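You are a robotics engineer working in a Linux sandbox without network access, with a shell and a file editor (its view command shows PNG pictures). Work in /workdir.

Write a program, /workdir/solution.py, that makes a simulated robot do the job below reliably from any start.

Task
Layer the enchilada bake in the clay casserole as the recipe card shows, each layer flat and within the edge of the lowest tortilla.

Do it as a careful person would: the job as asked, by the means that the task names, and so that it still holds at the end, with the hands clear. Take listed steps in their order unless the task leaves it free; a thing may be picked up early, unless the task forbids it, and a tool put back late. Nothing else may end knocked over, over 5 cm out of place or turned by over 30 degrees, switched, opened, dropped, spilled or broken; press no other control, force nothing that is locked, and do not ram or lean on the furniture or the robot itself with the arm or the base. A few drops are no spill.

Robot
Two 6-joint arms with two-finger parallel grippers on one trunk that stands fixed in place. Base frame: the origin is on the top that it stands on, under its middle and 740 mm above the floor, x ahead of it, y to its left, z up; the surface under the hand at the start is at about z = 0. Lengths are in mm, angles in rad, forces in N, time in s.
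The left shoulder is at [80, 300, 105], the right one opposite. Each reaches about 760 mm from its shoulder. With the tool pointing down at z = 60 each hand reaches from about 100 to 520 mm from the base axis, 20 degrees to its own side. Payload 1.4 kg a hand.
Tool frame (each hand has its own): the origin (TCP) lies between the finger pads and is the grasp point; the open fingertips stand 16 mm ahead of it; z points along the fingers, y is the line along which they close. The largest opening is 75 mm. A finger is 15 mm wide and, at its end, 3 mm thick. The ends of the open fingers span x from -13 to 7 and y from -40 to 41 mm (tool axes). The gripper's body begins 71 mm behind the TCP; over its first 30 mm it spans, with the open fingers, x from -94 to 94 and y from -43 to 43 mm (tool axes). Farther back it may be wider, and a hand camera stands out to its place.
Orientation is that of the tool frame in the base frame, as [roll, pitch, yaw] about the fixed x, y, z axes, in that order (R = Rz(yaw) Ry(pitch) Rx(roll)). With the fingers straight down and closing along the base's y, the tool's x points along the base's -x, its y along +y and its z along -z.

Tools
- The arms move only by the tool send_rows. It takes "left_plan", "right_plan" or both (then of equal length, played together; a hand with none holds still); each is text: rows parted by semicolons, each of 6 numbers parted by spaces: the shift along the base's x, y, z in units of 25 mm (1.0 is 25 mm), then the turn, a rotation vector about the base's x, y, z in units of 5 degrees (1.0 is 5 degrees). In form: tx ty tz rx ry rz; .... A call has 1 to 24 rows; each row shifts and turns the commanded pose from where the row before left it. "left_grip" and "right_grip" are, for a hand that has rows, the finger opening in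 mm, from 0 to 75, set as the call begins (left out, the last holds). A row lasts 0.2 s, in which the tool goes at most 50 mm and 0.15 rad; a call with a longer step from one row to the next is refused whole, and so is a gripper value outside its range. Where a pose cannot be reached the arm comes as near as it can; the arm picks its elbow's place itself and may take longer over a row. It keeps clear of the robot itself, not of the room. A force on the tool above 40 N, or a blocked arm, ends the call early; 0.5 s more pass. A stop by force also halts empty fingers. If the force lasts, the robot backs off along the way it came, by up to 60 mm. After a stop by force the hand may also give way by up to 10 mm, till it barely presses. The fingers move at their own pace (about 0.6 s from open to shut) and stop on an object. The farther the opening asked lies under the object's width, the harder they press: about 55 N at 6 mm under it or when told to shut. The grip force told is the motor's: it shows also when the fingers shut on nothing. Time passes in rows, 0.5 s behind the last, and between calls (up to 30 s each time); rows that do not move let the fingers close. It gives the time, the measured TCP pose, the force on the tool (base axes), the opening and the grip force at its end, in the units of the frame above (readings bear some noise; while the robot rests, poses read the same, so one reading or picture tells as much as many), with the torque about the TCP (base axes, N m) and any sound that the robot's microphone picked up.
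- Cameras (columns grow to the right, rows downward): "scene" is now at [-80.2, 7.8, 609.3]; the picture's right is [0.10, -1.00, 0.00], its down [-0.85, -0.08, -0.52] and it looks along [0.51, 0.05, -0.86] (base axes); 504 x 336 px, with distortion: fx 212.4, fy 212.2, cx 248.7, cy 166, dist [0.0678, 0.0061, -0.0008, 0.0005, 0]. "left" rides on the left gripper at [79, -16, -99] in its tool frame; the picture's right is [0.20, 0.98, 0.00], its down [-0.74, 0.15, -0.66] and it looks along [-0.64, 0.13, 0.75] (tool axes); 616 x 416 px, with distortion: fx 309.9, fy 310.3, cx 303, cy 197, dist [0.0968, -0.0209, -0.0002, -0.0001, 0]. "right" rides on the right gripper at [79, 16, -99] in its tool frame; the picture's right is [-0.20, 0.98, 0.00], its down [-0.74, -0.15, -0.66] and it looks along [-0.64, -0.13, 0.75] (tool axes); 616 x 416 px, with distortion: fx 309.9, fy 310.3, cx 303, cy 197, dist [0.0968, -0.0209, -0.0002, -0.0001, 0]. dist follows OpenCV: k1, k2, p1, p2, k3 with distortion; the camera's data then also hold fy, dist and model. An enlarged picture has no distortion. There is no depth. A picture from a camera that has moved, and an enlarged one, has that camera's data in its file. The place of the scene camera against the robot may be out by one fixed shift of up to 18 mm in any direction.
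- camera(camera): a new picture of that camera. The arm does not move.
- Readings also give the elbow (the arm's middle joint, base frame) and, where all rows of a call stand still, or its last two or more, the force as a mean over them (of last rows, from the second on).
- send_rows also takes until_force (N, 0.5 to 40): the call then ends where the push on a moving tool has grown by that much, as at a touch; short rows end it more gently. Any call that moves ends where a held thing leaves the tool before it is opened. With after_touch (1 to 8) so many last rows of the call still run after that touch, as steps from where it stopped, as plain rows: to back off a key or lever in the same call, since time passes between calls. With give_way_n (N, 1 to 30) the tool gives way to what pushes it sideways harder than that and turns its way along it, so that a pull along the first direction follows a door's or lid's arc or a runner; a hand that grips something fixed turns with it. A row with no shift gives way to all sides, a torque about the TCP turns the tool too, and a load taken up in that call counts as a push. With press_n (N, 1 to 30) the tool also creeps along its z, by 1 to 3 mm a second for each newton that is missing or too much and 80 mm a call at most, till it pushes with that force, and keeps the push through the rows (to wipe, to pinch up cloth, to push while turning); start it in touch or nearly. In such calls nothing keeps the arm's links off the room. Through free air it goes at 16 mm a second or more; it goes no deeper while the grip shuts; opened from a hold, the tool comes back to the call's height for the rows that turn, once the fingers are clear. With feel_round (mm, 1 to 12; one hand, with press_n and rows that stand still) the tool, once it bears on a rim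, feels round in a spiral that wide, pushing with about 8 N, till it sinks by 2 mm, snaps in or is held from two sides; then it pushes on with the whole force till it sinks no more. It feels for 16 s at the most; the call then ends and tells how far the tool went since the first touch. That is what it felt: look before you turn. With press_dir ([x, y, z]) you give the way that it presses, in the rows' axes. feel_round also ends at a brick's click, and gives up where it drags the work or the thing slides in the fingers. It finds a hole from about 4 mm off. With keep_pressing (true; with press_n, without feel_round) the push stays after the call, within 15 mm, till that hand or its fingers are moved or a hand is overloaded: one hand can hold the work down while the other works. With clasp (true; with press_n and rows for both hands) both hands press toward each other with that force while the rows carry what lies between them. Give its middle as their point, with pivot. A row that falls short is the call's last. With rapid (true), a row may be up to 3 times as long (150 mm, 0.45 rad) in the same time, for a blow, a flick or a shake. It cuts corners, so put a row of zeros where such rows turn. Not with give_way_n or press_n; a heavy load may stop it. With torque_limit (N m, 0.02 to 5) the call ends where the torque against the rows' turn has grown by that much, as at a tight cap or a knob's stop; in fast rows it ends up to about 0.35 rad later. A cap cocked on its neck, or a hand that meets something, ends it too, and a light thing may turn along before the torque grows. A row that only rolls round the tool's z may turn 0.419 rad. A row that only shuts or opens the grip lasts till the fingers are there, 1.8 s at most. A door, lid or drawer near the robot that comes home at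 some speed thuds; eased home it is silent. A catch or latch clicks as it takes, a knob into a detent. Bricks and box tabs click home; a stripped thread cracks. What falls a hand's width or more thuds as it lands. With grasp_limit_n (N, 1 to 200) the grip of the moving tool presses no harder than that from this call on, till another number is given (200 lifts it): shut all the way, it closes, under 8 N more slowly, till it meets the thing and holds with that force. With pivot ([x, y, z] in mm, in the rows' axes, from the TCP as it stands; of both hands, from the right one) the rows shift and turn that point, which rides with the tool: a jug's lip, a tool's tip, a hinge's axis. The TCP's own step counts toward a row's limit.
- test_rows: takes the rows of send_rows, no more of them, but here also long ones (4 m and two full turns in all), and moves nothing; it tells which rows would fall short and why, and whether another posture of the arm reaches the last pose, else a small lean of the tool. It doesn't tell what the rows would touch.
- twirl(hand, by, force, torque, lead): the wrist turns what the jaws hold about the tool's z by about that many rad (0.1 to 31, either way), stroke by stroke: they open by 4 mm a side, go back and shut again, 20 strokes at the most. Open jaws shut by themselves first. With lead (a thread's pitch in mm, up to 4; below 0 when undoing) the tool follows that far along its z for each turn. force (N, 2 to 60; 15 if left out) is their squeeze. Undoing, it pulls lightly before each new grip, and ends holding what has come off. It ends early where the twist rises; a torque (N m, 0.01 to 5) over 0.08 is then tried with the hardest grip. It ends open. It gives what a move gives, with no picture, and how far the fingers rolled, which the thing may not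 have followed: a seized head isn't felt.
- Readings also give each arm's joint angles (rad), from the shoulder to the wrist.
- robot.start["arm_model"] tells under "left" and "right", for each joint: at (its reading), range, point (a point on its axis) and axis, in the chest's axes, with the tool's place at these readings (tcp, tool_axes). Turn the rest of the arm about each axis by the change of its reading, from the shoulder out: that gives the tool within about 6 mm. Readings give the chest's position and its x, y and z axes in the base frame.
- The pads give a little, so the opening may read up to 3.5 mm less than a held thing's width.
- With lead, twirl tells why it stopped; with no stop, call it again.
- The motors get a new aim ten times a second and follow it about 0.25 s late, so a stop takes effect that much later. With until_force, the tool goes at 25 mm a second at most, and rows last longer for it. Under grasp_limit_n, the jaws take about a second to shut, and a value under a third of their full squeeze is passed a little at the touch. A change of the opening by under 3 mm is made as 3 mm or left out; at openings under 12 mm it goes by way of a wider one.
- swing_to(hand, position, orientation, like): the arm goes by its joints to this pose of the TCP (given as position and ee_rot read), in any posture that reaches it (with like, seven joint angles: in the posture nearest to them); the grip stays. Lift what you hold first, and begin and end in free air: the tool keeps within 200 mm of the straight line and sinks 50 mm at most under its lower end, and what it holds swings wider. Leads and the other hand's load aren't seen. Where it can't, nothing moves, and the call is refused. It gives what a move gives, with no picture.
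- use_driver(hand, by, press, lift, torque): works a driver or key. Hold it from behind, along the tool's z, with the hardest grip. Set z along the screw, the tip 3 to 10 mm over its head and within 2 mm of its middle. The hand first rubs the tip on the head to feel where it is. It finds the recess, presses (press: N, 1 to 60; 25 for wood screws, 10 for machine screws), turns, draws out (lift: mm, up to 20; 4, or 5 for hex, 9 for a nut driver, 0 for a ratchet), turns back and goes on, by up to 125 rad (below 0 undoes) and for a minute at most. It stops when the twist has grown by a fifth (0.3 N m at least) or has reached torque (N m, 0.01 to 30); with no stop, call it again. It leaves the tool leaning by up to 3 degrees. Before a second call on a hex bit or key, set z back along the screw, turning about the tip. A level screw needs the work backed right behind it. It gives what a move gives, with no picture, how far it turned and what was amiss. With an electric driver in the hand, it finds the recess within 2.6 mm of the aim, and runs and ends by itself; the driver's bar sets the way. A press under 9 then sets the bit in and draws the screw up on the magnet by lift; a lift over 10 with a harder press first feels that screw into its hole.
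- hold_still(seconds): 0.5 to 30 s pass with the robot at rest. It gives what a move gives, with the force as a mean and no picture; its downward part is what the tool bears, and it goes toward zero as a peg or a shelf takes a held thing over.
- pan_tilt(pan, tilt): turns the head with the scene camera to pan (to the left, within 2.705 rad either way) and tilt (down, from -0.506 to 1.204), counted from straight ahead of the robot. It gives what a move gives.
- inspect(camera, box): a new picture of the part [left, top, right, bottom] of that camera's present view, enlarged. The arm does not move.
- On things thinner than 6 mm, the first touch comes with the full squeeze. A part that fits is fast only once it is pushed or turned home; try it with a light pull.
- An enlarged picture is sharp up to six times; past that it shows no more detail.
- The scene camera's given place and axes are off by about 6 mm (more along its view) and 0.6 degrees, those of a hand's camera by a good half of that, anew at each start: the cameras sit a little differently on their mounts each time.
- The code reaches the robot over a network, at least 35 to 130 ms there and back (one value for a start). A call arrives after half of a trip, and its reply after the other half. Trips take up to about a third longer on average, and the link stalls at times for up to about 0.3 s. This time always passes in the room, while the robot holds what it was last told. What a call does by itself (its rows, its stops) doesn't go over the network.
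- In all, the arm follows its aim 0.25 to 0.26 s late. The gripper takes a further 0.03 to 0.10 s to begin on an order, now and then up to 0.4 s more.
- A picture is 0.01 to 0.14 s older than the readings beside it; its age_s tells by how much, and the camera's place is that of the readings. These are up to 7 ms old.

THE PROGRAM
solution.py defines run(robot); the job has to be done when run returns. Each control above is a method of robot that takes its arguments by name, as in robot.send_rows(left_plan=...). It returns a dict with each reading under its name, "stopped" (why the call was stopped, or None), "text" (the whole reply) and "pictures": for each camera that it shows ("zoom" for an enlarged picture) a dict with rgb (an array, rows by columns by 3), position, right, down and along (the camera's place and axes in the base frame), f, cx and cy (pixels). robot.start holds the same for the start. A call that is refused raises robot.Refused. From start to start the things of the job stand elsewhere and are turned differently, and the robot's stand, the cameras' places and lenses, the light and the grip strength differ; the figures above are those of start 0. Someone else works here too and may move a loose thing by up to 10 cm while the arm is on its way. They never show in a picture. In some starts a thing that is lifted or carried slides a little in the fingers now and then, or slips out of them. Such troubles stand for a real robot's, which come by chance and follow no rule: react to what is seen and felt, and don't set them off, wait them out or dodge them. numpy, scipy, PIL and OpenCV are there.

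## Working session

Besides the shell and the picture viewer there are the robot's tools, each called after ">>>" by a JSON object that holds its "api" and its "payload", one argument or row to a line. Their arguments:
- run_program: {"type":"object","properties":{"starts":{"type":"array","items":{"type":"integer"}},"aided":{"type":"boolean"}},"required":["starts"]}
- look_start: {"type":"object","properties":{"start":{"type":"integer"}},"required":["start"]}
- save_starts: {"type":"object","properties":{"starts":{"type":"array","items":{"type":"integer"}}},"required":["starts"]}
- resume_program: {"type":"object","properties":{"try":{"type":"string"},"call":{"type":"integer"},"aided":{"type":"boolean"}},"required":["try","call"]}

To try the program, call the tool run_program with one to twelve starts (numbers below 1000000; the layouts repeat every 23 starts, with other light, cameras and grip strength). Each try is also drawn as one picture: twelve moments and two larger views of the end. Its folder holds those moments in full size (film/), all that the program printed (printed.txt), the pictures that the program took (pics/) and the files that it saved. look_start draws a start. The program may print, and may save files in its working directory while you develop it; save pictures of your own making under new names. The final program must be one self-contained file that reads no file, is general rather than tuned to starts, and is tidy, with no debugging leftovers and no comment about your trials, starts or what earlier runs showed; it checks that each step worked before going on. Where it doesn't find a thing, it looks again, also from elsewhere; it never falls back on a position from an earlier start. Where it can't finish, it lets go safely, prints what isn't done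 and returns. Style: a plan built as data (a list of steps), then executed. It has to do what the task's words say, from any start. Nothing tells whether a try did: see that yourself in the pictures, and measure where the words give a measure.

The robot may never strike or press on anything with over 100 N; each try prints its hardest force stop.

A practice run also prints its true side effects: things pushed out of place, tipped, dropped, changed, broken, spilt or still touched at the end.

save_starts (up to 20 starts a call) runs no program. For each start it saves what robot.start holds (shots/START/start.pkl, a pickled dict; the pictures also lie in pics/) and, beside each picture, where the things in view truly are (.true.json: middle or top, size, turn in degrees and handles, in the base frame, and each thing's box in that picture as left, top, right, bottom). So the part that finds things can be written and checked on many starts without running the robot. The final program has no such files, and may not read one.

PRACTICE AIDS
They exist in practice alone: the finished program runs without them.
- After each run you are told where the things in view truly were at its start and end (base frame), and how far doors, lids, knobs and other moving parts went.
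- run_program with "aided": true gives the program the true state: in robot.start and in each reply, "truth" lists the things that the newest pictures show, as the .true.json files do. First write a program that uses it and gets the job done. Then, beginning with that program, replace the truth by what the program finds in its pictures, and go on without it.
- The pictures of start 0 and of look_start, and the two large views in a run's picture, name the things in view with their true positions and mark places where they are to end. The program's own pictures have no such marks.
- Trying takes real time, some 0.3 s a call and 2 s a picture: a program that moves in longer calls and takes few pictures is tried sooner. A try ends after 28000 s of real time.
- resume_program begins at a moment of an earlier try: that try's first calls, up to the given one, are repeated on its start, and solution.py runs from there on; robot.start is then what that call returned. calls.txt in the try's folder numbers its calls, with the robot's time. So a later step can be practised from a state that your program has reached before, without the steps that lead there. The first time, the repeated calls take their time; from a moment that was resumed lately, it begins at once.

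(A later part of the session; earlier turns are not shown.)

```bash
cd /workdir && wc -l src/*.py && cat mk.sh && cat src/p7_job.py
```

```text
  203 src/p1_geometry.py
  347 src/p2_camera.py
  154 src/p3_arm.py
  357 src/p4_vision.py
  164 src/p5_room.py
  227 src/p6_skills.py
  382 src/p7_job.py
 1834 total
#!/bin/bash
cat src/p*.py dev/log.py $1 dev/tail.py > solution.py


# ------------------------------------------------------------------------------------- the job

RECIPE = [(TORTILLA, 1), (CHEESE, 1), (MUSHROOM, 3), (TORTILLA, 1), (CHEESE, 1), (ONION, 3),
          (TORTILLA, 1), (CHEESE, 1), (JALAPENO, 3)]
SPOT_RING, SHEET_SPRING = 33.0, 2.0
SEARCH_FIRST = np.array([460.0, -300.0, 0.0])
TRIES = 6

# Stances for looking round, in degrees: the turn toward the other arm, the pitch and the roll.
ROLLS = [(0, 72, roll) for roll in (0, 55, 110, -55, -110)]
GLANCES = [[(45, 78, 0), (35, 52, 0), (10, 52, 0), (-25, 62, 0)],
           [(55, 66, 40), (25, 62, -40), (-5, 46, 40), (-20, 70, -40)]]


@dataclass
class Held:
    arm: Arm
    kind: Kind
    hold: Hold


class Cook:
    """Keeps track of the table and the stack, and carries out the steps."""

    def __init__(self, robot):
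        self.arms = [Arm(robot, name) for name in SIDES]
        self.room = Room(self.arms)
        self.busy = self.held = None
        self.off_centre, self.height = np.zeros(3), DISH_FLOOR
        self.spots, self.filled = None, []
        self.slat_headings, self.failures = {}, []

    # Getting about

    def go(self, arm, goal, opening=None, load=None, pace=34):
        """Brings an arm to these joint angles, after the other one has made way."""
        if arm is not self.busy:
            self.busy = None
            for other in self.arms:
                if other is not arm:
                    self.rest(other)
            self.busy = arm
        arm.swing(route(arm, self.room, goal, max(arm.opening, opening or 0), load), pace, grip=opening)

    def rest(self, arm):
        arm.swing(route(arm, self.room, resting(arm, self.room), arm.opening), 34)

    def view(self, arm, points, distance, unlike=()):
        """A shot of some points, unlike some earlier shots, with the fingers shut so that they hide little."""
        self.go(arm, viewpoint(arm, self.room, points, distance, 0, [shot.joints for shot in unlike]), 0)
        return arm.look()

    def glance(self, arm, stances, opening):
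        shots = []
        for turn, pitch, roll in stances:
            joints = stance(arm, -arm.side * np.radians(turn), 225, 195, pitch)
            joints[5] = np.radians(roll)
            arm.swing([joints], 36, grip=opening)
            shots.append(arm.look())
        return shots

    # Finding things

    def places(self, *kinds):
        """Where either arm has seen things of these kinds, each thing once."""
        places = []
        for arm in self.arms:
            places += [place for place in map(arm.model.centre, arm.model.known(*kinds))
                       if all(norm(place - other) > 1.2 * kinds[0].radius for other in places)]
        return places

    def forget(self, kind, place):
        for arm in self.arms:
            if landmark := arm.model.nearest(kind, place, 1.3 * kind.radius):
                arm.model.drop(landmark)

    def miss(self, kind, place):
        """Notes that a thing has gone from a place, and is likely to be near it."""
        self.forget(kind, place)
        self.room.looks[norm((TABLE - place)[..., :2]) < 125] = -1

    def survey(self):
        """Calibrates both arms, and finds the casserole, the sheets, the card and the walls."""
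        views, room = [], self.room
        for first, stances in zip((True, False), GLANCES):
            for arm in self.arms:
                model, shots = arm.model, []
                if first:
                    shots = self.glance(arm, ROLLS, 75)
                    model.fit_fingers(shots, arm.opening)
                    shots = [Shot(shot.rgb, shot.joints, model.free_view(arm.opening)) for shot in shots]
                shots += self.glance(arm, stances, 0)
                for shot in 2 * shots:
                    model.move_on(shot.joints)
                    spot_rounds(model, shot, rough=True)
                views += [(model, shot) for shot in shots]
            room.dish, room.card = next(iter(self.places(DISH)), None), None
            room.card, clearness = find_card(views, room)
            if room.dish is not None and clearness > 0.25:
                break
        else:
            raise Trouble("the casserole or the recipe card is not to be seen")
        right = [view for view in views if view[0].side < 0]
        room.right_wall = -350 - find_wall(right, room, vector(150, -350, 0), vector(650, -350, 0), vector(0, -1, 0))[0]
        room.back_wall = 500 + find_wall(right, room, vector(500, room.right_wall + 20, 0),
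                                         vector(500, room.right_wall + 400, 0), vector(1, 0, 0))[0]
        room.racks = [(place, kind.radius + 24) for kind in SHEETS for place in self.places(kind)]

    def search(self, kind):
        """Looks over the least seen parts of the table till a thing of this kind is known."""
        room = self.room
        reach = np.array([norm(TABLE - arm.base) + 30 * arm.side for arm in self.arms])
        likely = room.open_table(TABLE, TABLE + 200 * UP) & (room.distance(TABLE) > 15) & (reach.min(0) > 200)
        likely = likely * np.interp(reach.min(0), [620, 700], [1, 0]) * np.interp(TABLE[..., X], [100, 350], [0.1, 1])
        for _ in range(24):
            if self.places(kind):
                return
            hint = np.mean([*self.places(*TOPPINGS), SEARCH_FIRST], 0)
            need = likely * (0.04**room.looks + 0.04 * 0.6**room.looks) * np.exp(-norm(TABLE - hint) / 200)
            cell = np.unravel_index((need * gaussian_filter(need, 3)).argmax(), need.shape)
            arm, near = self.arms[reach[:, cell[0], cell[1]].argmin()], norm(TABLE - TABLE[cell]) < 110
            points = TABLE[near & (need > 0.15 * need[cell])]
            room.looks += 0.5 * (norm(TABLE - TABLE[cell]) < 50)
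            with suppress(NoRoom):
                shot = self.view(arm, np.r_[points, ring(TABLE[cell], 25, 8)], 240, arm.shots[-3:])
                spot_rounds(arm.model, shot)
                spot_toppings(arm.model, shot, room, TABLE[cell], 240)
        raise Trouble(f"no {kind.name} is to be seen")

    def choose(self, kind):
        """The thing of this kind that is easiest to fetch, and the arm for it."""
        def cost(arm, place):
            reach, to_dish = norm((place - arm.base)[:2]), norm((self.room.dish - arm.base)[:2])
            failed = sum(other is arm and norm(there - place) < 30 for other, there in self.failures)
            return (abs(reach - 340) + 3 * max(reach - 540, 0) + 6 * max(to_dish - 520, 0)
                    + 400 * failed + 25 * (arm is not self.busy))

        self.search(kind)
        choice = min(((arm, place) for arm in self.arms for place in self.places(kind)), key=lambda pair: cost(*pair))
        self.failures.append(choice)
        return choice

    def find_dish(self, arm):
        """Has the arm look at the casserole till it knows where that stands."""
        earlier = []
        for distance in (270, 270, 330, 330):
            shot = self.view(arm, ring(self.room.dish, DISH.radius, 20), distance, earlier)
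            earlier.append(shot)
            if self.sight_dish(arm, shot):
                return shot
        raise Trouble("the casserole is not where it was")

    def sight_dish(self, arm, shot):
        """Whether the shot shows the casserole; notes where."""
        spot_rounds(arm.model, shot)
        dishes = sorted(arm.model.known(DISH), key=lambda dish: dish.support)
        for dish in dishes[:-1]:
            arm.model.drop(dish)
        if dishes:
            place = arm.model.centre(dishes[-1])
            if norm(place - self.room.dish) > 30:
                self.forget(DISH, self.room.dish)
            self.room.dish = place
        return bool(dishes) and dishes[-1].support > 0.45

    def stack(self, arm):
        """The middle of the stack's top, as this arm sees it."""
        dishes = arm.model.known(DISH)
        return at_height((arm.model.centre(dishes[0]) if dishes else self.room.dish) + self.off_centre, self.height)

    # Sheets

    def take_sheet(self, kind):
        arm, place = self.choose(kind)
        model, shots = arm.model, []
        if not any(dish.support > 0.45 for dish in model.known(DISH)):
            self.find_dish(arm)
        for _ in range(2):
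            shots.append(self.view(arm, ring(place, kind.radius + 35, 20), 250, shots))
            spot_rounds(model, shots[-1])
        sheet = model.nearest(kind, place, 45)
        if sheet is None:
            self.miss(kind, place)
            raise Trouble(f"the {kind.name} is not where it was")
        row = self.places(kind)
        about = bearing(row[1] - row[0]) + np.pi / 2 if kind is CHEESE and len(row) > 1 else self.slat_headings.get(kind)
        slats = find_slats(model, shots, sheet, about)
        hold = choose_edge(arm, self.room, sheet, slats, self.stack(arm))

        self.go(arm, model.joints(hold.pose(model.centre(sheet), -SLIDE_UNDER, 20, 28)), hold.opening)
        arm.glide(hold.pose(model.centre(sheet), -SLIDE_UNDER, out=26), pace=10)
        if sheet in follow_rounds(model, arm.look()):
            raise Trouble(f"the {kind.name} has been moved")
        centre = model.centre(sheet)
        arm.creep(hold.pose(centre, -SLIDE_UNDER, out=16), tries=2)
        arm.glide(hold.pose(centre, -SLIDE_UNDER), hold.pose(centre), pace=5)
        arm.settle(hold.pose(centre), 2, 1)
        arm.grip(0, grasp_limit_n=SHEET_FORCE)
        model.loosen(sheet, 4)
        follow_rounds(model, arm.look())
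        offset = (arm.tip - model.centre(sheet)) @ spin(Z, hold.heading)[:3, :3]
        self.forget(kind, centre)
        if arm.opening < SHEET_THICKNESS / 3:
            self.miss(kind, centre)
            raise Trouble(f"the fingers missed the {kind.name}")
        self.held = Held(arm, kind, replace(hold, offset=at_height(offset - vector(SHEET_SPRING, 0, 0), 9)))
        self.slat_headings[kind] = slats[0]
        arm.glide(*peeling(arm, self.room, kind, hold, centre), pace=12)

    def lay_sheet(self, kind):
        arm = self.held.arm
        hold = choose_trailing(arm, self.room, kind, self.held.hold, self.stack(arm))[0]
        self.go(arm, arm.model.joints(trailing(kind, hold, self.stack(arm))[0]), load=hanging(kind), pace=20)
        self.check_hold()
        aimed = self.stack(arm)
        self.sight_dish(arm, arm.look())
        if norm(self.stack(arm) - aimed) > 25:
            raise Trouble("the casserole has been moved")
        arm.glide(*trailing(kind, hold, self.stack(arm))[1:-1], pace=9)
        follow_rounds(arm.model, arm.look())
        stack = self.stack(arm)
        arm.creep(hold.pose(stack), tries=2)
        self.check_hold()
        arm.grip(12)
        self.held = None
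        arm.glide(hold.pose(stack, out=27), hold.pose(stack, up=50, out=34), pace=10)

    def check_hold(self):
        arm = self.held.arm
        if arm.opening < SHEET_THICKNESS / 3 or arm.squeeze < 1:
            raise Slipped(f"the {self.held.kind.name} has slipped from the fingers")

    def add_sheet(self, kind):
        if not self.held:
            self.take_sheet(kind)
        self.lay_sheet(kind)

    def check_sheet(self, kind):
        arm = self.busy
        shot = self.find_dish(arm)
        if self.height == DISH_FLOOR:
            model = arm.model
            sheet = model.add(replace(kind, tint=(0, 1, 0)), self.stack(arm) + SHEET_THICKNESS * UP)
            model.fit_rounds(shot, [sheet], (16, 8, 4, 3))
            if sheet.support > 0.5:
                self.off_centre = at_height(model.centre(sheet) - self.stack(arm), 0)
            model.drop(sheet)
        self.height += SHEET_THICKNESS

    # Toppings

    def take_topping(self, kind):
        arm, place = self.choose(kind)
        model, room = arm.model, self.room
        if not any(dish.support > 0.45 for dish in model.known(DISH)):
            self.find_dish(arm)
        shot = self.view(arm, ring(place, 45, 12), 190)
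        follow_rounds(model, shot)
        spot_toppings(model, shot, room, place, 140, 1.0)
        topping = model.nearest(kind, place, 40)
        if topping is None:
            self.miss(kind, place)
            raise Trouble(f"the {kind.name} is not where it was")
        if room.distance(place) < 150:
            room.card = find_card([(model, shot) for shot in arm.shots], room)[0]
        hold, place = choose_pinch(arm, room, topping), model.centre(topping)
        self.go(arm, model.joints(hold.above(place, ABOVE_TOPPING)), min(hold.opening, 75))
        if not follow_topping(model, arm.look(), topping):
            self.miss(kind, place)
            raise Trouble(f"the {kind.name} has been moved")
        centre = model.centre(topping)
        arm.creep(hold.above(centre, 16), 10, within=2.5, tries=2)
        arm.creep(hold.pose(centre), 4, within=1.8, tries=4, lower=2)
        arm.grip(0, grasp_limit_n=PINCH_FORCE)
        self.forget(kind, centre)
        if arm.opening < 14:
            self.miss(kind, centre)
            raise Trouble(f"the fingers missed the {kind.name}")
        self.held = Held(arm, kind, as_if_level(replace(hold, opening=arm.opening + 12), topping, arm.tip - centre))
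        arm.glide(hold.above(centre, ABOVE_TOPPING), pace=12, grip=arm.opening - PINCH_PLAY)

    def set_topping(self, kind):
        arm, room = self.held.arm, self.room
        if self.spots is None:
            self.spots = SPOT_RING * level(bearing(arm.base - room.dish) + np.arange(3) * 2 * np.pi / 3)
        options = []
        for index in set(range(len(self.spots))) - set(self.filled):
            lift = self.spots[index] + TOPPING_THICKNESS * UP
            with suppress(Trouble):
                options.append((*choose_setting(arm, room, kind, self.held.hold, self.stack(arm) + lift), index, lift))
        if not options:
            raise Trouble(f"there is no room to set the {kind.name} down")
        hold, _, index, lift = min(options, key=lambda option: option[1])
        aimed = self.stack(arm) + lift
        self.go(arm, arm.model.joints(hold.above(aimed, ABOVE_STACK)), load=hanging(kind), pace=26)
        self.check_hold()
        self.sight_dish(arm, arm.look())
        spot = self.stack(arm) + lift
        if norm(spot - aimed) > 25:
            raise Trouble("the casserole has been moved")
        arm.glide(hold.pose(spot), pace=9)
        arm.settle(hold.pose(spot), 4, 1)
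        self.check_hold()
        arm.grip(hold.opening)
        self.held = None
        self.filled.append(index)
        arm.glide(hold.above(spot, ABOVE_STACK), pace=12)
        arm.look()

    def add_topping(self, kind):
        if not self.held:
            self.take_topping(kind)
        self.set_topping(kind)

    def check_toppings(self, kind):
        self.find_dish(self.busy)
        self.height += TOPPING_THICKNESS
        self.filled = []

    # Troubles and the end

    def back_off(self):
        """Lifts the working hand clear after a step has gone wrong."""
        arm = self.busy
        if arm is None:
            return
        if not self.held and arm.opening < 10:
            arm.grip(14)
        for height in (50, 25, 10):
            poses = np.array([shift(vector(0, 0, height) - back * height * level(bearing(arm.tip - arm.base))) @ arm.pose
                              for back in (0, 0.4, 0.8)])
            usable = joint_room(arm.model.joints(poses)) > 0.01
            if usable.any() and arm.tip[Z] < 80:
                arm.glide(poses[usable.argmax()], pace=10)
                return

    def attempt(self, step):
        """Whether the step worked, after some tries if need be."""
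        for _ in range(TRIES):
            try:
                step.action(self, *step.arguments)
                self.failures = []
                return True
            except Trouble as trouble:
                print(f"{step.words}: {trouble}")
                if isinstance(trouble, Slipped) and self.held:
                    self.miss(self.held.kind, self.busy.tip)
                    self.held = None
                with suppress(Trouble):
                    self.back_off()
        return False

    def clear_hands(self):
        for arm in self.arms:
            self.rest(arm)


@dataclass
class Step:
    words: str
    action: object
    arguments: tuple = ()


def make_plan():
    plan = [Step("look over the table", Cook.survey)]
    for layer, (kind, count) in enumerate(RECIPE, 1):
        add, check = (Cook.add_sheet, Cook.check_sheet) if kind in SHEETS else (Cook.add_topping, Cook.check_toppings)
        plan += [Step(f"layer {layer}, {kind.name} {piece} of {count}", add, (kind,)) for piece in range(1, count + 1)]
        plan.append(Step(f"check layer {layer}", check, (kind,)))
    return plan + [Step("take the hands away", Cook.clear_hands)]


def run(robot):
    cook, plan = Cook(robot), make_plan()
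    for done, step in enumerate(plan):
        if not cook.attempt(step):
            print("Not done:", "; ".join(step.words for step in plan[done:]))
            return
    print("The bake is layered.")
```

```bash
cd /workdir && cat src/p6_skills.py
```

```text
# ------------------------------------------------------------------------------------ handling

FINGER_LEAN = np.radians(19)
SHEET_OPENING, UNDER_SHEET, SLIDE_UNDER, SHEET_FORCE = 35.0, 10.5, 6.0, 200.0
PAD_WIDTH, PINCH_MARGIN, PINCH_FORCE, PINCH_PLAY = 12.0, 9.0, 4.5, 4.5
FINGERS_OVER_FLOOR, ABOVE_TOPPING, ABOVE_STACK = 1.0, 45.0, 55.0
LET_GO_ABOVE = 13.0  # the sauced sheets squirt away from under the lightest push, so nothing is pressed down


@dataclass
class Hold:
    """How the hand stands to a thing; each field may also be a row of choices.

    offset leads from the thing's middle to the fingertips: along the heading, to its left, and up.
    """
    offset: np.ndarray
    heading: np.ndarray
    pitch: np.ndarray
    roll: np.ndarray
    opening: np.ndarray

    def __getitem__(self, index):
        return Hold(*(part[index] for part in vars(self).values()))

    def turned(self, heading, pitch):
        same = np.ones_like(heading)
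        return Hold(np.outer(same, self.offset), heading, pitch, same * self.roll, same * self.opening)

    def pose(self, centre, ahead=0.0, up=0.0, out=0.0):
        """The tool's pose, shifted ahead and up, and drawn back along the fingers by out."""
        offset = self.offset + vector(ahead - out * np.cos(self.pitch), 0, up + out * np.sin(self.pitch))
        lean = FINGER_LEAN * abs(np.sin(self.roll))
        return shift(centre) @ spin(Z, self.heading) @ tip_pose(offset, 0, self.pitch, self.roll, lean)

    def above(self, centre, height):
        return self.pose(centre, -0.7 * height * np.cos(self.pitch), height)


def finger_ends(poses, opening):
    """Points on the last 30 mm of both fingers."""
    finger = np.r_[FINGER_OUTLINE[1:6], subdivide(FINGER_OUTLINE[1:6], 4), [[-18, 5, 1]]]
    return np.concatenate([carry(poses @ shift(vector(0, sign * opening / 2, 0)), on_finger(finger, sign, 0))
                           for sign in (-1, 1)], -2)


def beside(points, top, radius):
    """How far the points keep from a low round thing, for each row of them."""
    return np.maximum(norm(points[..., :2] - top[:2]) - radius, 3 * (points[..., Z] - top[Z])).min(-1)


def awkward(arm, holds, place):
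    """From 0 where the fingers point away from the shoulder to 1 where they point back at it."""
    return np.sin((holds.heading - bearing(place - arm.base)) / 2)**2


def crowding(clear):
    return 5 * np.exp(-np.maximum(clear, 0) / 9)


def cheapest(holds, cost, usable, what):
    if not usable.any():
        raise NoRoom(f"there is no room to {what}")
    best = np.where(usable, cost, np.inf).argmin()
    return holds[best], cost[best]


def edge_holds(model, sheet):
    """Ways to take a sheet by its edge, with one finger over it and one under it."""
    heading, aside, pitch, roll = grid(np.radians(np.arange(0, 360, 5)), np.arange(-15, 16, 3.0),
                                       np.radians(np.arange(49, 70, 4)), [-np.pi / 2, np.pi / 2])
    spokes = sheet.outline(model.state) - model.centre(sheet)
    radius = np.interp(heading + np.pi - aside / sheet.kind.radius, bearing(spokes), norm(spokes), period=2 * np.pi)
    opening = np.maximum(SHEET_OPENING, (UNDER_SHEET + 4) / np.cos(pitch))
    lower = vector((UNDER_SHEET - 0.5) / np.tan(pitch) - 2 - np.sqrt(radius**2 - aside**2), aside, -UNDER_SHEET)
    return Hold(lower + opening[:, None] / 2 * vector(np.sin(pitch), 0, np.cos(pitch)), heading, pitch, roll, opening)


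def room_in_rack(model, sheet, slats, holds):
    """How far the fingers keep from the slats and from the other sheets as they go in and shut."""
    centre, pitch, (heading, gap) = model.centre(sheet), SLAT_PITCH[sheet.kind], slats
    points = np.concatenate([finger_ends(holds.pose(centre, ahead), opening) for ahead, opening
                             in ((-SLIDE_UNDER, holds.opening), (0, holds.opening), (0, SHEET_THICKNESS))], -2)
    off_gap = abs(((points - centre) @ level(heading + np.pi / 2) - gap + pitch / 2) % pitch - pitch / 2)
    gaps = [np.maximum((pitch - SLAT_WIDTH) / 2 - off_gap, 3 * (points[..., Z] - SLAT_HEIGHT)).min(-1)]
    return np.min(gaps + [beside(points, model.centre(other) + UP, other.kind.radius)
                          for other in model.known(*SHEETS) if other is not sheet], 0)


def choose_edge(arm, room, sheet, slats, stack):
    """The best way to take a sheet off its rack, among those in which it can also be laid on the stack."""
    centre = arm.model.centre(sheet)
    holds = edge_holds(arm.model, sheet)
    holds = holds[joint_room(arm.model.joints(holds.pose(centre))) > 0]
    spare = room_in_rack(arm.model, sheet, slats, holds)
    holds, spare = holds[spare > 1.5], spare[spare > 1.5]
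    way = np.array([holds.pose(centre), holds.pose(centre, -SLIDE_UNDER, 20, 28)])
    clear = room.pose_clearance(arm, way, SHEET_OPENING, low=True).min(0)
    cost = (abs(holds.offset[:, Y]) / 15 + abs(np.degrees(holds.pitch) - 57) / 7
            + awkward(arm, holds, centre) + crowding(clear) - 0.6 * np.minimum(spare, 6))
    for roll in np.unique(holds.roll):
        typical = Hold(vector(20 - sheet.kind.radius, 0, 9), 0, 0, roll, SHEET_OPENING)
        try:
            cost[holds.roll == roll] += choose_trailing(arm, room, sheet.kind, typical, stack, 10)[1]
        except NoRoom:
            clear[holds.roll == roll] = 0
    return cheapest(holds, cost, clear > 7, f"take the {sheet.kind.name}")[0]


def peeling(arm, room, kind, hold, centre):
    """Poses that lift a sheet off its rack, tipping the hand over no more than the wrist needs."""
    poses = []
    for part in np.linspace(0.1, 1, 8):
        pitches = hold.pitch + np.radians(np.arange(0, 70, 2))
        holds = hold.turned(np.full_like(pitches, hold.heading), pitches)
        options = holds.pose(centre, 40 * part, 2 * kind.radius * part)
        usable = room.pose_clearance(arm, options, SHEET_THICKNESS, low=True) > 9
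        if not usable.any():
            break
        hold = holds[usable.argmax()]
        poses.append(options[usable.argmax()])
    return poses


def hanging(kind):
    """Points round the room that a thing takes up under the fingertips."""
    if kind in TOPPINGS:
        return ring(-6 * UP, kind.radius + 4, 8)
    return np.r_[ring((20 - kind.radius) * UP, kind.radius, 8), ring((15 - 2 * kind.radius) * UP, 30, 6)]


def trailing(kind, hold, stack):
    """Poses that bring a hanging sheet over the stack, set its far edge down and draw it out flat."""
    free, sunk = kind.radius - hold.offset[..., X], DISH.height - stack[Z]
    over_rim = free + max(sunk + 9, 16)
    if kind is TORTILLA and sunk > 28:  # it would fold under on the casserole's floor, unless drawn in over the rim
        way = [(free + 43, over_rim), (free + 43, over_rim - 28), (free - 4, over_rim - 54), (free - 44, 64), (34, 32)]
    else:
        way = [(free - 7, free - 4), (0.58 * free - 10, 0.62 * free - 9)]
    return np.array([hold.pose(stack, ahead, up) for ahead, up in [(free - 22, over_rim), *way, (8, 11), (0, 0)]])


def choose_trailing(arm, room, kind, hold, stack, least=2):
    """The best way to lay a sheet on the stack, and its cost."""
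    turn, pitch = grid(np.radians(np.arange(-120, 121, 6)), np.radians(np.arange(46, 75, 4)))
    holds = hold.turned(bearing(stack - arm.base) + turn, pitch)
    way = np.r_[trailing(kind, holds, stack), [holds.pose(stack, out=27), holds.pose(stack, up=50, out=34)]]
    clear = room.pose_clearance(arm, way, 12, low=True).min(0)
    cost = abs(turn) / 2 + abs(np.degrees(pitch) - 58) / 7 + crowding(clear)
    return cheapest(holds, cost, clear > least, f"lay the {kind.name}")


def pinches(kind, turns):
    """For each turn of the heading from a topping's own x: the best place for the pads, its width, and how unsure."""
    cells = np.arange(-26, 26.1, 0.5)
    pad, best = int(PAD_WIDTH), []
    for turn in turns:
        points = vector(cells[:, None], cells[None, :], 0) @ spin(Z, turn)[:3, :3].T
        shape = kind.covers(points[..., X], points[..., Y])
        faces, touches, slants = [], [], []
        for sign in (-1, 1):
            profile = sliding_window_view(np.where(shape, sign * cells, -30).max(1), 2 * pad + 1)
            faces.append(profile.max(1))
            touching = profile > faces[-1][:, None] - 0.8
            touches.append((touching * cells[52 - pad:53 + pad]).sum(1) / touching.sum(1))
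            slants.append(abs(np.gradient(gaussian_filter(faces[-1], 2), 0.5)))
        ahead, width = cells[pad:-pad], faces[0] + faces[1]
        off_middle = abs(ahead - cells @ shape.sum(1) / shape.sum())
        unsure = abs(touches[0] - touches[1]) / 8 + off_middle / 12 + np.minimum(slants[0] + slants[1], 3)
        unsure = uniform_filter1d(np.where(width > 12, unsure, 9), 13)
        i = unsure.argmin()
        near = slice(max(i - 8, 0), i + 9)
        left, right = faces[1][near].max(), faces[0][near].max()
        best.append((ahead[i], (left - right) / 2, left + right, unsure[i]))
    return np.transpose(best)


def leans(lie, heading):
    """A topping's tilt up along a heading, and across it."""
    return lie.tilt * np.cos(heading - lie.uphill), lie.tilt * abs(np.sin(heading - lie.uphill))


def choose_pinch(arm, room, topping):
    """The best way to take a topping between the fingertips."""
    model, kind, lie = arm.model, topping.kind, topping.lie
    centre, headings = model.centre(topping), np.radians(np.arange(0, 360, 5))
    which, pitch, short = grid(range(len(headings)), np.radians(np.r_[42:50:1.5, 52:91:4]), [0, 0.5, 1])
    ahead, aside, width, unsure = pinches(kind, headings - topping.yaw)[:, which]
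    rise, sway = leans(lie, headings[which])
    ahead += TOPPING_THICKNESS / 2 * np.sin(rise)
    depth = np.minimum(TOPPING_THICKNESS - ahead * np.tan(rise), centre[Z]) - FINGERS_OVER_FLOOR
    flat = np.interp(np.degrees(pitch + rise), [46, 56, 72, 90], [1, 0.45, 0.1, 0])  # flat fingers must reach well past
    offset = vector(ahead - 1.5 + flat * (15.5 - 10 * short), aside, 5.6 * np.cos(pitch) - depth)
    holds = Hold(offset, headings[which], pitch, 0 * pitch, width + 2 * PINCH_MARGIN)
    points = finger_ends(holds.pose(centre), holds.opening)
    over_slate = (points - centre) @ level(lie.uphill) > lie.edge - 3
    shallower = np.maximum(over_slate * (SLATE_HEIGHT + FINGERS_OVER_FLOOR - points[..., Z]), 0).max(-1)
    holds.offset[:, Z] += shallower
    way = np.array([holds.pose(centre), holds.above(centre, ABOVE_TOPPING)])
    clear = room.pose_clearance(arm, way, 60, low=True).min(0)
    others = [(model.centre(other), other.kind.radius) for other in model.known(*TOPPINGS) if other is not topping]
    spare = np.min([beside(points, *other) for other in others + room.racks], 0)
    cost = (unsure * (1.5 + flat * (1.5 + 3 * short)) + short * flat + abs(np.degrees(pitch + rise) - 72) / 15
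            + (np.degrees(sway) / 7)**2 + shallower / 1.5 + awkward(arm, holds, centre) / 2
            + crowding(clear) - np.minimum(spare, 8) / 4)
    return cheapest(holds, cost, clear > 3, f"take the {kind.name}")[0]


def as_if_level(hold, topping, tip_from_middle):
    """How a topping is held, told as if it lay level, and a little lower for what stays unsure of its tilt."""
    rise, sway = leans(topping.lie, hold.heading)
    offset = tip_from_middle @ (spin(Z, hold.heading) @ spin(Y, -rise))[:3, :3]
    offset[Y] = hold.offset[Y]
    offset[Z] += topping.kind.radius * (sway + topping.lie.tilt / 4)
    return replace(hold, offset=offset, pitch=hold.pitch + rise)


def choose_setting(arm, room, kind, hold, spot):
    """The best way to set a topping down with its face at the spot, tilted as little as can be."""
    heading, tilt = grid(np.radians(np.arange(0, 360, 6)), np.radians(np.arange(-24, 25, 3)))
    holds = hold.turned(heading, hold.pitch + tilt)
    holds.offset[:, Z] += LET_GO_ABOVE + 0.8 * kind.radius * abs(np.sin(tilt))
    way = np.array([holds.pose(spot), holds.above(spot, ABOVE_STACK / 2), holds.above(spot, ABOVE_STACK)])
    clear = room.pose_clearance(arm, way, hold.opening, low=True).min(0)
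    cost = abs(np.degrees(tilt)) / 6 + awkward(arm, holds, spot) + crowding(clear)
    return cheapest(holds, cost, clear > 5, f"set the {kind.name} down")
```

```bash
cd /workdir && cat src/p4_vision.py
```

```text
# -------------------------------------------------------------------------------------- seeing

TABLE = vector(np.arange(60, 760, 20)[:, None], np.arange(-860, 861, 20), TOPPING_THICKNESS)


@dataclass(eq=False)
class Sighting:
    kind: Kind
    centre: np.ndarray
    pixel: np.ndarray
    yaw: float
    score: float
    lie: Lie = None


class TopView:
    """A shot redrawn on a plane: for each cell its place and its colour, and whether it is seen."""

    def __init__(self, model, shot, centre, half, step, flattest=0.35, slope=(0, 0, 0)):
        self.model, self.shot, self.camera, self.step = model, shot, model.camera(shot.joints), step
        self.eye = place_of(self.camera)
        cells = np.arange(-(half // step), half // step + 1) * step
        x, y = cells[:, None], cells[None, :]
        self.places = centre + vector(x, y, x * slope[X] + y * slope[Y])
        pixels = np.clip(model.project(self.camera, self.places), -9, 9999).astype(np.float32)
        rays = self.eye - self.places
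        self.seen = lookup(shot.free, pixels) & (rays[..., Z] > flattest * norm(rays))
        self.rgb = cv2.remap(np.float32(shot.rgb), pixels, None, cv2.INTER_LINEAR)

    def channel(self, tint):
        return tinted(self.rgb, tint)

    def disc(self, radius):
        return cv2.getStructuringElement(cv2.MORPH_ELLIPSE, (2 * int(radius / self.step) + 1,) * 2)

    def shows_well(self, points, margin=22):
        """Which of the points are seen from near and from above, with all that lies round them."""
        rays = self.eye - self.places
        well = np.uint8(self.seen & (norm(rays) < 380) & (rays[..., Z] > 0.6 * norm(rays)))
        well = cv2.erode(well, self.disc(margin), borderType=cv2.BORDER_CONSTANT, borderValue=0)
        return lookup(well > 0, (points - self.places[0, 0])[..., 1::-1] / self.step)

    def smoothed(self, image, blur):
        seen = np.float32(self.seen)
        total, weight = (cv2.GaussianBlur(part, (0, 0), blur / self.step) for part in (image * seen, seen))
        return total / (weight + 1e-6)

    def slopes(self, tint, blur, faint):
        """The way in which the tint grows at each cell; about 1 long at any edge that is more than faint."""
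        image = self.channel(tint)
        slopes = np.array(np.gradient(self.smoothed(image, blur) - self.smoothed(image, 4 * blur))) * 3.5 * blur / self.step
        return np.float32(slopes * self.seen / (maximum_filter(np.hypot(*slopes), 3) + faint))

    def match(self, slopes, covers, size, yaw, fewest):
        """For each cell, how well the edges about it fit the shape; less where under that share of it shows."""
        half = int(size / self.step) + 4
        fine = (np.arange(-3 * half - 1, 3 * half + 2) / 3) * self.step
        x, y = fine[:, None], fine[None, :]
        shape = np.float32(covers(x * np.cos(yaw) + y * np.sin(yaw), y * np.cos(yaw) - x * np.sin(yaw)))
        edges = np.array(np.gradient(cv2.GaussianBlur(shape, (0, 0), 1.8)[1::3, 1::3]))
        fit, shown = (sum(cv2.filter2D(image, -1, kernel, borderType=cv2.BORDER_CONSTANT) for image, kernel in pairs)
                      for pairs in (zip(slopes, edges), [(np.float32(self.seen), np.hypot(*edges))]))
        return fit / np.maximum(shown, fewest * np.hypot(*edges).sum())

    def greenness(self, kind):
        """For each cell, how much of what lies about it is as green as this kind of thing."""
        green = np.uint8(self.seen & (self.channel(GREEN) > self.shot.plain_green + kind.greener[0]))
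        green = cv2.morphologyEx(cv2.medianBlur(green, 3), cv2.MORPH_CLOSE, self.disc(0.7 * kind.radius))
        return cv2.GaussianBlur(np.float32(green), (0, 0), 0.55 * kind.radius / self.step, borderType=cv2.BORDER_CONSTANT)

    def find(self, kind, least, fewest=0.8, yaws=None):
        """The things of this kind that show here, the clearest first."""
        if yaws is None or not kind.face:
            yaws = np.radians(np.arange(0, 360, 12)) if kind.face else [0.0]
        if kind is JALAPENO:
            scores = self.greenness(kind)[None]
        else:
            slopes = self.slopes(kind.tint, 0.9 * self.step, 0.25 if kind in SHEETS else 0.08)
            scores = np.array([self.match(slopes, kind.covers, kind.radius, yaw, fewest) for yaw in yaws])
        score = scores.max(0)
        peaks = (score > least) & (score == maximum_filter(score, int(kind.radius / self.step) * 2 + 1))
        sightings = []
        for i, j in np.argwhere(peaks[1:-1, 1:-1]) + 1:
            turn = scores[:, i, j].argmax()
            between_cells = vector(summit(*scores[turn, i - 1:i + 2, j]), summit(*scores[turn, i, j - 1:j + 2]), 0)
            centre = self.places[i, j] + self.step * between_cells
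            sightings.append(Sighting(kind, centre, self.model.project(self.camera, centre[None])[0],
                                      yaws[turn], score[i, j]))
        return sorted(sightings, key=lambda sighting: -sighting.score)


def summit(before, at, after):
    """Where the parabola through three evenly spaced values peaks, counted from the middle one."""
    return float(np.clip((after - before) / (4 * at - 2 * before - 2 * after + 1e-9), -0.5, 0.5))


def tints_at(model, shot, tint, points):
    """The tint in which a shot shows these points; NaN where it doesn't show them."""
    pixels = model.project(model.camera(shot.joints), points) + 0.5
    index = np.clip(pixels, 0, model.lens.size - 1).astype(int)
    return np.where(lookup(shot.free, pixels), tinted(shot.rgb[index[..., 1], index[..., 0]], tint), np.nan)


def ring_tint(model, shot, tint, centre, radius, percentile=50):
    values = tints_at(model, shot, tint, ring(centre, radius, 36))
    return np.nanpercentile(values, percentile) if np.isfinite(values).any() else np.nan


def share_shown(model, shot, landmark, flattest=0.4):
    """How much of a landmark's outline the shot should show."""
    camera, outline = model.camera(shot.joints), landmark.outline(model.state)
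    rays = place_of(camera) - outline
    return (lookup(shot.free, model.project(camera, outline)) & (rays[:, Z] > flattest * norm(rays))).mean()


def follow_rounds(model, shot):
    """Fits the round things that should be in view; gives those that turn out not to be there."""
    shares = {landmark: share_shown(model, shot, landmark) for landmark in model.known(*ROUNDS)}
    shown = [landmark for landmark in shares if shares[landmark] > 0.2]
    before = model.state, model.covariance
    model.fit_rounds(shot, shown)
    missed = [landmark for landmark in shown if landmark.support < 0.35]
    if missed:
        model.state, model.covariance = before
        model.fit_rounds(shot, [landmark for landmark in shown if landmark not in missed])
    return [landmark for landmark in missed if shares[landmark] > 0.5]


def sight_rounds(model, shot):
    """The casserole and the sheets that a shot shows, the clearest first."""
    eye = place_of(model.camera(shot.joints))
    high = TopView(model, shot, at_height(eye, DISH.height), 500, 6, 0.4)
    low = TopView(model, shot, at_height(eye, TORTILLA.height), 480, 4, 0.4)
    dishes = [s for s in high.find(DISH, 0.36, 0.6)
              if ring_tint(model, shot, RED, s.centre, DISH.radius - RIM_WIDTH / 2) > 0.44]
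    sheets = [s for kind in SHEETS for s in low.find(kind, 0.28, 0.6)
              if ring_tint(model, shot, RED, s.centre, 0.8 * kind.radius) < 0.55]
    return dishes[:1] + sorted(sheets, key=lambda s: -s.score)


def spot_rounds(model, shot, rough=False):
    """Brings the round things' landmarks up to date with a shot; rough is for an arm not yet calibrated."""
    sightings = sight_rounds(model, shot)
    again = {model.nearest(sighting.kind, sighting.centre, 45): sighting.pixel for sighting in sightings[::-1]}
    again.pop(None, None)
    if rough and again:
        model.fit_points(shot, list(again), list(again.values()), 6.0)
    for landmark in follow_rounds(model, shot):
        model.drop(landmark)
    for sighting in sightings:
        kind = sighting.kind
        centre = model.locate(shot, sighting.pixel, kind.height)
        if any(norm(model.centre(other) - centre) < 0.7 * (kind.radius + other.kind.radius)
               for other in model.known(*ROUNDS)):
            continue
        before = model.state, model.covariance
        landmark = model.add(kind, centre)
        model.fit_rounds(shot, [landmark], (16, 8, 4, 3))
        if landmark.support < (0.55 if kind is DISH else 0.7):
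            model.drop(landmark)
            model.state, model.covariance = before


def looks_right(model, shot, sighting):
    """Whether a sighting has the hue of its kind."""
    low, high = sighting.kind.greener
    return not sighting.kind.face or low < ring_tint(model, shot, GREEN, sighting.centre, 7) - shot.plain_green < high


def fine_lines(model, shot, centre):
    """How clearly thin dark lines show about a place, such as an onion's rings."""
    lines = cv2.morphologyEx(shot.channel((0.4, 0.4, 0.2)), cv2.MORPH_BLACKHAT, np.ones((5, 5), np.uint8))
    points = np.concatenate([ring(centre, radius, 24) for radius in (2, 4, 6, 8)])
    return np.percentile(map_coordinates(lines, model.project(model.camera(shot.joints), points).T[::-1], order=0), 90)


def convinces(model, shot, sighting):
    """Whether a sighting is enough to believe in a new topping; most faces are paler than what lies round them."""
    kind, centre = sighting.kind, sighting.centre
    if not kind.face:
        return sighting.score > 0.42
    paler = ring_tint(model, shot, PALE, centre, 7, 60) - ring_tint(model, shot, PALE, centre, kind.radius + 8, 80)
    if kind is ONION and paler > -0.12 and fine_lines(model, shot, centre) > 0.05:
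        return True
    return paler > 0.04 and sighting.score > (0.44 if kind is ONION else 0.35)


def find_slate(model, shot, centre, radius):
    """The dark slate about a place, as a corner: for both edges, the heading into it and how far off they run."""
    around = np.concatenate([ring(np.zeros(3), radius + out, 48) for out in (4, 9, 14, 20, 26)])
    slate = np.nan_to_num(np.sign(0.28 - tints_at(model, shot, WARM, centre + around)))
    if (slate > 0).sum() < 8:
        return np.zeros(2), np.full(2, 99.0)
    headings, edges = np.radians(np.arange(0, 360, 3)), np.arange(-56.0, 50)
    beyond = np.float32(1 + np.tanh(((level(headings) @ around.T)[:, None] - edges[:, None]) / 2))
    score = (beyond * np.float32(slate)) @ np.roll(beyond, -30, 0).transpose(0, 2, 1)
    turn, *offs = np.unravel_index(score.argmax(), score.shape)
    headings = headings[turn] + np.array([0, np.pi / 2])
    to_eye = place_of(model.camera(shot.joints)) - centre
    return headings, edges[offs] + SLATE_HEIGHT * np.maximum(-level(headings) @ to_eye / to_eye[Z], 0)


def find_lie(model, shot, sighting):
    """How a topping lies: on the table, on the slate, or leaning on the slate's edge."""
    kind = sighting.kind
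    headings, edges = find_slate(model, shot, at_height(sighting.centre, SLATE_HEIGHT), kind.radius)
    uphill, edge = headings[edges.argmax()], edges.max()
    if edges.min() > 0:
        uphill, edge = bearing(edges @ level(headings)), norm(edges)
    x, y = grid(*[np.arange(-26, 26.5)] * 2)
    along = (vector(x, y, 0) @ level(uphill - sighting.yaw))[kind.covers(x, y)]
    if edge < along.mean() + 1.5:
        return Lie(uphill, edge, 0.0, TOPPING_THICKNESS + SLATE_HEIGHT)
    tilts = np.radians(np.arange(40, 5, -1))
    reaches = SLATE_HEIGHT / np.tan(tilts) + TOPPING_THICKNESS * np.sin(tilts) + along.min() * np.cos(tilts)
    tilt = np.interp(edge, reaches, tilts)
    tilt *= SLATE_HEIGHT / np.sin(tilt) < np.ptp(along) + 1
    return Lie(uphill, edge, tilt, TOPPING_THICKNESS * np.cos(tilt) - along.min() * np.sin(tilt))


def set_on(model, shot, sighting, lie):
    """The sighting, moved to the middle of the topping's face if it lies like that."""
    depth = 0 if sighting.kind.face else TOPPING_THICKNESS / 2 * lie.normal
    centre = model.locate(shot, sighting.pixel, (lie.height * UP - depth)[Z]) + depth
    return replace(sighting, centre=centre, lie=lie)


def face_pixel(model, shot, sighting):
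    return model.project(model.camera(shot.joints), sighting.centre[None])[0]


def sight_toppings(model, shot, room, centre, half, step):
    """The toppings that a shot shows about a place, each at the height of what it lies on."""
    view = TopView(model, shot, at_height(centre, TOPPING_THICKNESS + SLATE_HEIGHT / 2), half, step, 0.3)
    view.seen &= room.open_table(view.places, view.eye)
    sightings = []
    for sighting in sorted((s for kind in TOPPINGS for s in view.find(kind, 0.29)), key=lambda s: -s.score):
        if (looks_right(model, shot, sighting) and all(norm(s.centre - sighting.centre) > 22 for s in sightings)
                and (sighting.score > 0.33 or convinces(model, shot, sighting))):
            for _ in range(2):
                sighting = set_on(model, shot, sighting, find_lie(model, shot, sighting))
            sightings.append(sighting)
    return view, sightings


def spot_toppings(model, shot, room, centre, half, step=1.5):
    """Brings the toppings' landmarks about a place up to date with a shot."""
    view, sightings = sight_toppings(model, shot, room, centre, half, step)
    room.looks += view.shows_well(TABLE)
    seen = {}
    for landmark in model.known(*TOPPINGS):
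        place = model.centre(landmark)
        same = next((s for s in sightings if s.kind is landmark.kind and norm((s.centre - place)[:2]) < 22), None)
        if view.shows_well(place) and not (same and abs(same.lie.height - landmark.lie.height) < 2.5):
            model.drop(landmark)
            landmark = same and model.add(same.kind, same.centre, 1.0)
        if same:
            sightings.remove(same)
            seen[landmark] = same
    for sighting in sightings:
        ray = view.eye - sighting.centre
        if ray[Z] > 0.45 * norm(ray) and convinces(model, shot, sighting):
            seen[model.add(sighting.kind, sighting.centre, 1.0)] = sighting
    for landmark, sighting in seen.items():
        if landmark.lie is None or view.shows_well(sighting.centre):
            landmark.yaw, landmark.lie = sighting.yaw, sighting.lie
    if seen:
        model.fit_points(shot, list(seen), [face_pixel(model, shot, sighting) for sighting in seen.values()], 2.0)


def follow_topping(model, shot, topping):
    """Fits a known topping in a close and slanting shot; False where the shot shows that it has gone."""
    kind, centre, lie = topping.kind, model.centre(topping), topping.lie
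    view = TopView(model, shot, centre, 55, 1.0, 0.15, lie.slope * bool(kind.face))
    for sighting in view.find(kind, 0.27, yaws=topping.yaw + np.radians([-12, 0, 12])):
        if norm(sighting.centre - centre) < 16 and looks_right(model, shot, sighting):
            pixel = sighting.pixel if kind.face else face_pixel(model, shot, set_on(model, shot, sighting, lie))
            model.fit_points(shot, [topping], [pixel], 3.0)
            return True
    ray = view.eye - centre
    return min(ray @ lie.normal, ray[Z]) < 0.35 * norm(ray)


def find_slats(model, shots, landmark, about=None):
    """The heading of the slats under a sheet, and how far to the left of its middle a gap runs."""
    centre, pitch = model.centre(landmark), SLAT_PITCH[landmark.kind]
    headings = np.radians(np.arange(-90, 90, 0.5))
    across = level(headings + np.pi / 2)[:, :2].T
    waves = np.array([1, 2, 3]) * 2j * np.pi / pitch
    echoes = aligned = 0
    for shot in shots:
        view = TopView(model, shot, at_height(centre, SLAT_HEIGHT), 122, 1.5, 0.5)
        slopes = np.array(np.gradient(2 * view.smoothed(view.channel(BRIGHT), 1.2)))
        slopes *= view.seen / (maximum_filter(np.hypot(*slopes), 7) + 0.1)
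        usable = (np.hypot(*slopes) > 0.2) & (norm(view.places - centre) < 122)
        for sheet in model.known(*SHEETS):
            usable &= norm(view.places - model.centre(sheet)) > sheet.kind.radius + 5
        top, slopes = view.places[usable], slopes[:, usable].T
        foot = top + (top - view.eye) * SLAT_HEIGHT / (view.eye[Z] - SLAT_HEIGHT)
        top, foot = ((points - centre)[:, :2] @ across for points in (top, foot))
        rise = slopes @ across
        slat = np.where(rise > 0, np.minimum(top, foot) - SLAT_WIDTH / 2, np.maximum(top, foot) + SLAT_WIDTH / 2)
        weight = rise**16 / norm(slopes)[:, None]**12
        echoes = echoes + np.array([(weight * np.exp(wave * slat)).sum(0) for wave in waves])
        aligned = aligned + weight.sum(0)
    gaps = np.arange(-pitch / 2, pitch / 2, 0.25)
    score = (echoes.T @ np.exp(-np.outer(waves, gaps + pitch / 2))).real
    square = (aligned[:180] + aligned[180:]).argmax()
    best = max(square, square + 180, key=lambda i: score[i].max() if about is None else abs(np.cos(headings[i] - about)))
    return headings[best], gaps[score[best].argmax()]


def contrast(views, room, tint, inner, *outers):
    """For each row of points, how steadily the tint is higher at the inner ones than at all the outer ones."""
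    votes = []
    for model, shot in views:
        values = tints_at(model, shot, tint, np.array([inner, *outers]))
        vote = np.tanh((values[0] - np.maximum(values[1], np.fmax.reduce(values[1:]))) / 0.12)
        eye = place_of(model.camera(shot.joints))
        votes.append(np.where((norm(inner - eye) > 750) | room.hides(inner, eye), np.nan, vote))
    votes = np.concatenate(votes, -1)
    return np.nansum(votes, -1) / (np.isfinite(votes).sum(-1) + inner.shape[-2])


def find_card(views, room):
    """The pose of the middle of the recipe card's lower edge, from its border and its nine round pictures."""
    def border(inset):
        side, upright = CARD_WIDTH / 2 - inset, np.linspace(12, 200, 8)
        return np.r_[vector(0, side, upright), vector(0, -side, upright), vector(0, np.linspace(-200, 200, 14), inset)]

    def pictures(radius):
        column, row, angle = grid([106, -29, -163], [60, 147, 235], np.radians(np.arange(0, 360, 60)))
        return vector(0, column + radius * np.cos(angle), row + radius * np.sin(angle))

    best, sweeps = np.array([550.0, 0.0, 0.0]), [(12, (18, 36, 0), 9), (6, (3, 3, 4), 6), (2, (3, 4, 3), 4)]
    if room.card is not None:
        best, sweeps = at_height(place_of(room.card), bearing(room.card[:3, X])), sweeps[1:]
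    room = replace(room, card=None)
    for step, counts, margin in sweeps:
        options = best + np.transpose(grid(*(np.arange(-n, n + 1) for n in counts))) * step * np.array([1, 1, 0.004])
        poses = shift(at_height(options, 0)) @ spin(Z, options[:, 2])
        faces = poses @ spin(Y, CARD_LEAN)
        score = (contrast(views, room, PALE, carry(faces, border(margin)), carry(faces, border(-margin)))
                 + 2 * contrast(views, room, WARM, carry(faces, pictures(33 - margin)), carry(faces, pictures(33 + margin))))
        best = options[score.argmax()]
    return poses[score.argmax()], score.max() / 3


def find_wall(views, room, start, end, outward):
    """How far outward from the line between two points the wooden top ends, and how clear that is."""
    distances = np.arange(0, 650, 3.0)
    lines = np.linspace(start, end, 30) + distances[:, None, None] * outward
    score = contrast(views, room, WARM, *(lines + beyond * outward for beyond in (-9, 9, 60, 150, 280)))
    score = np.convolve(score, np.ones(5) / 5, "same")
    return distances[score.argmax()], score.max()
```

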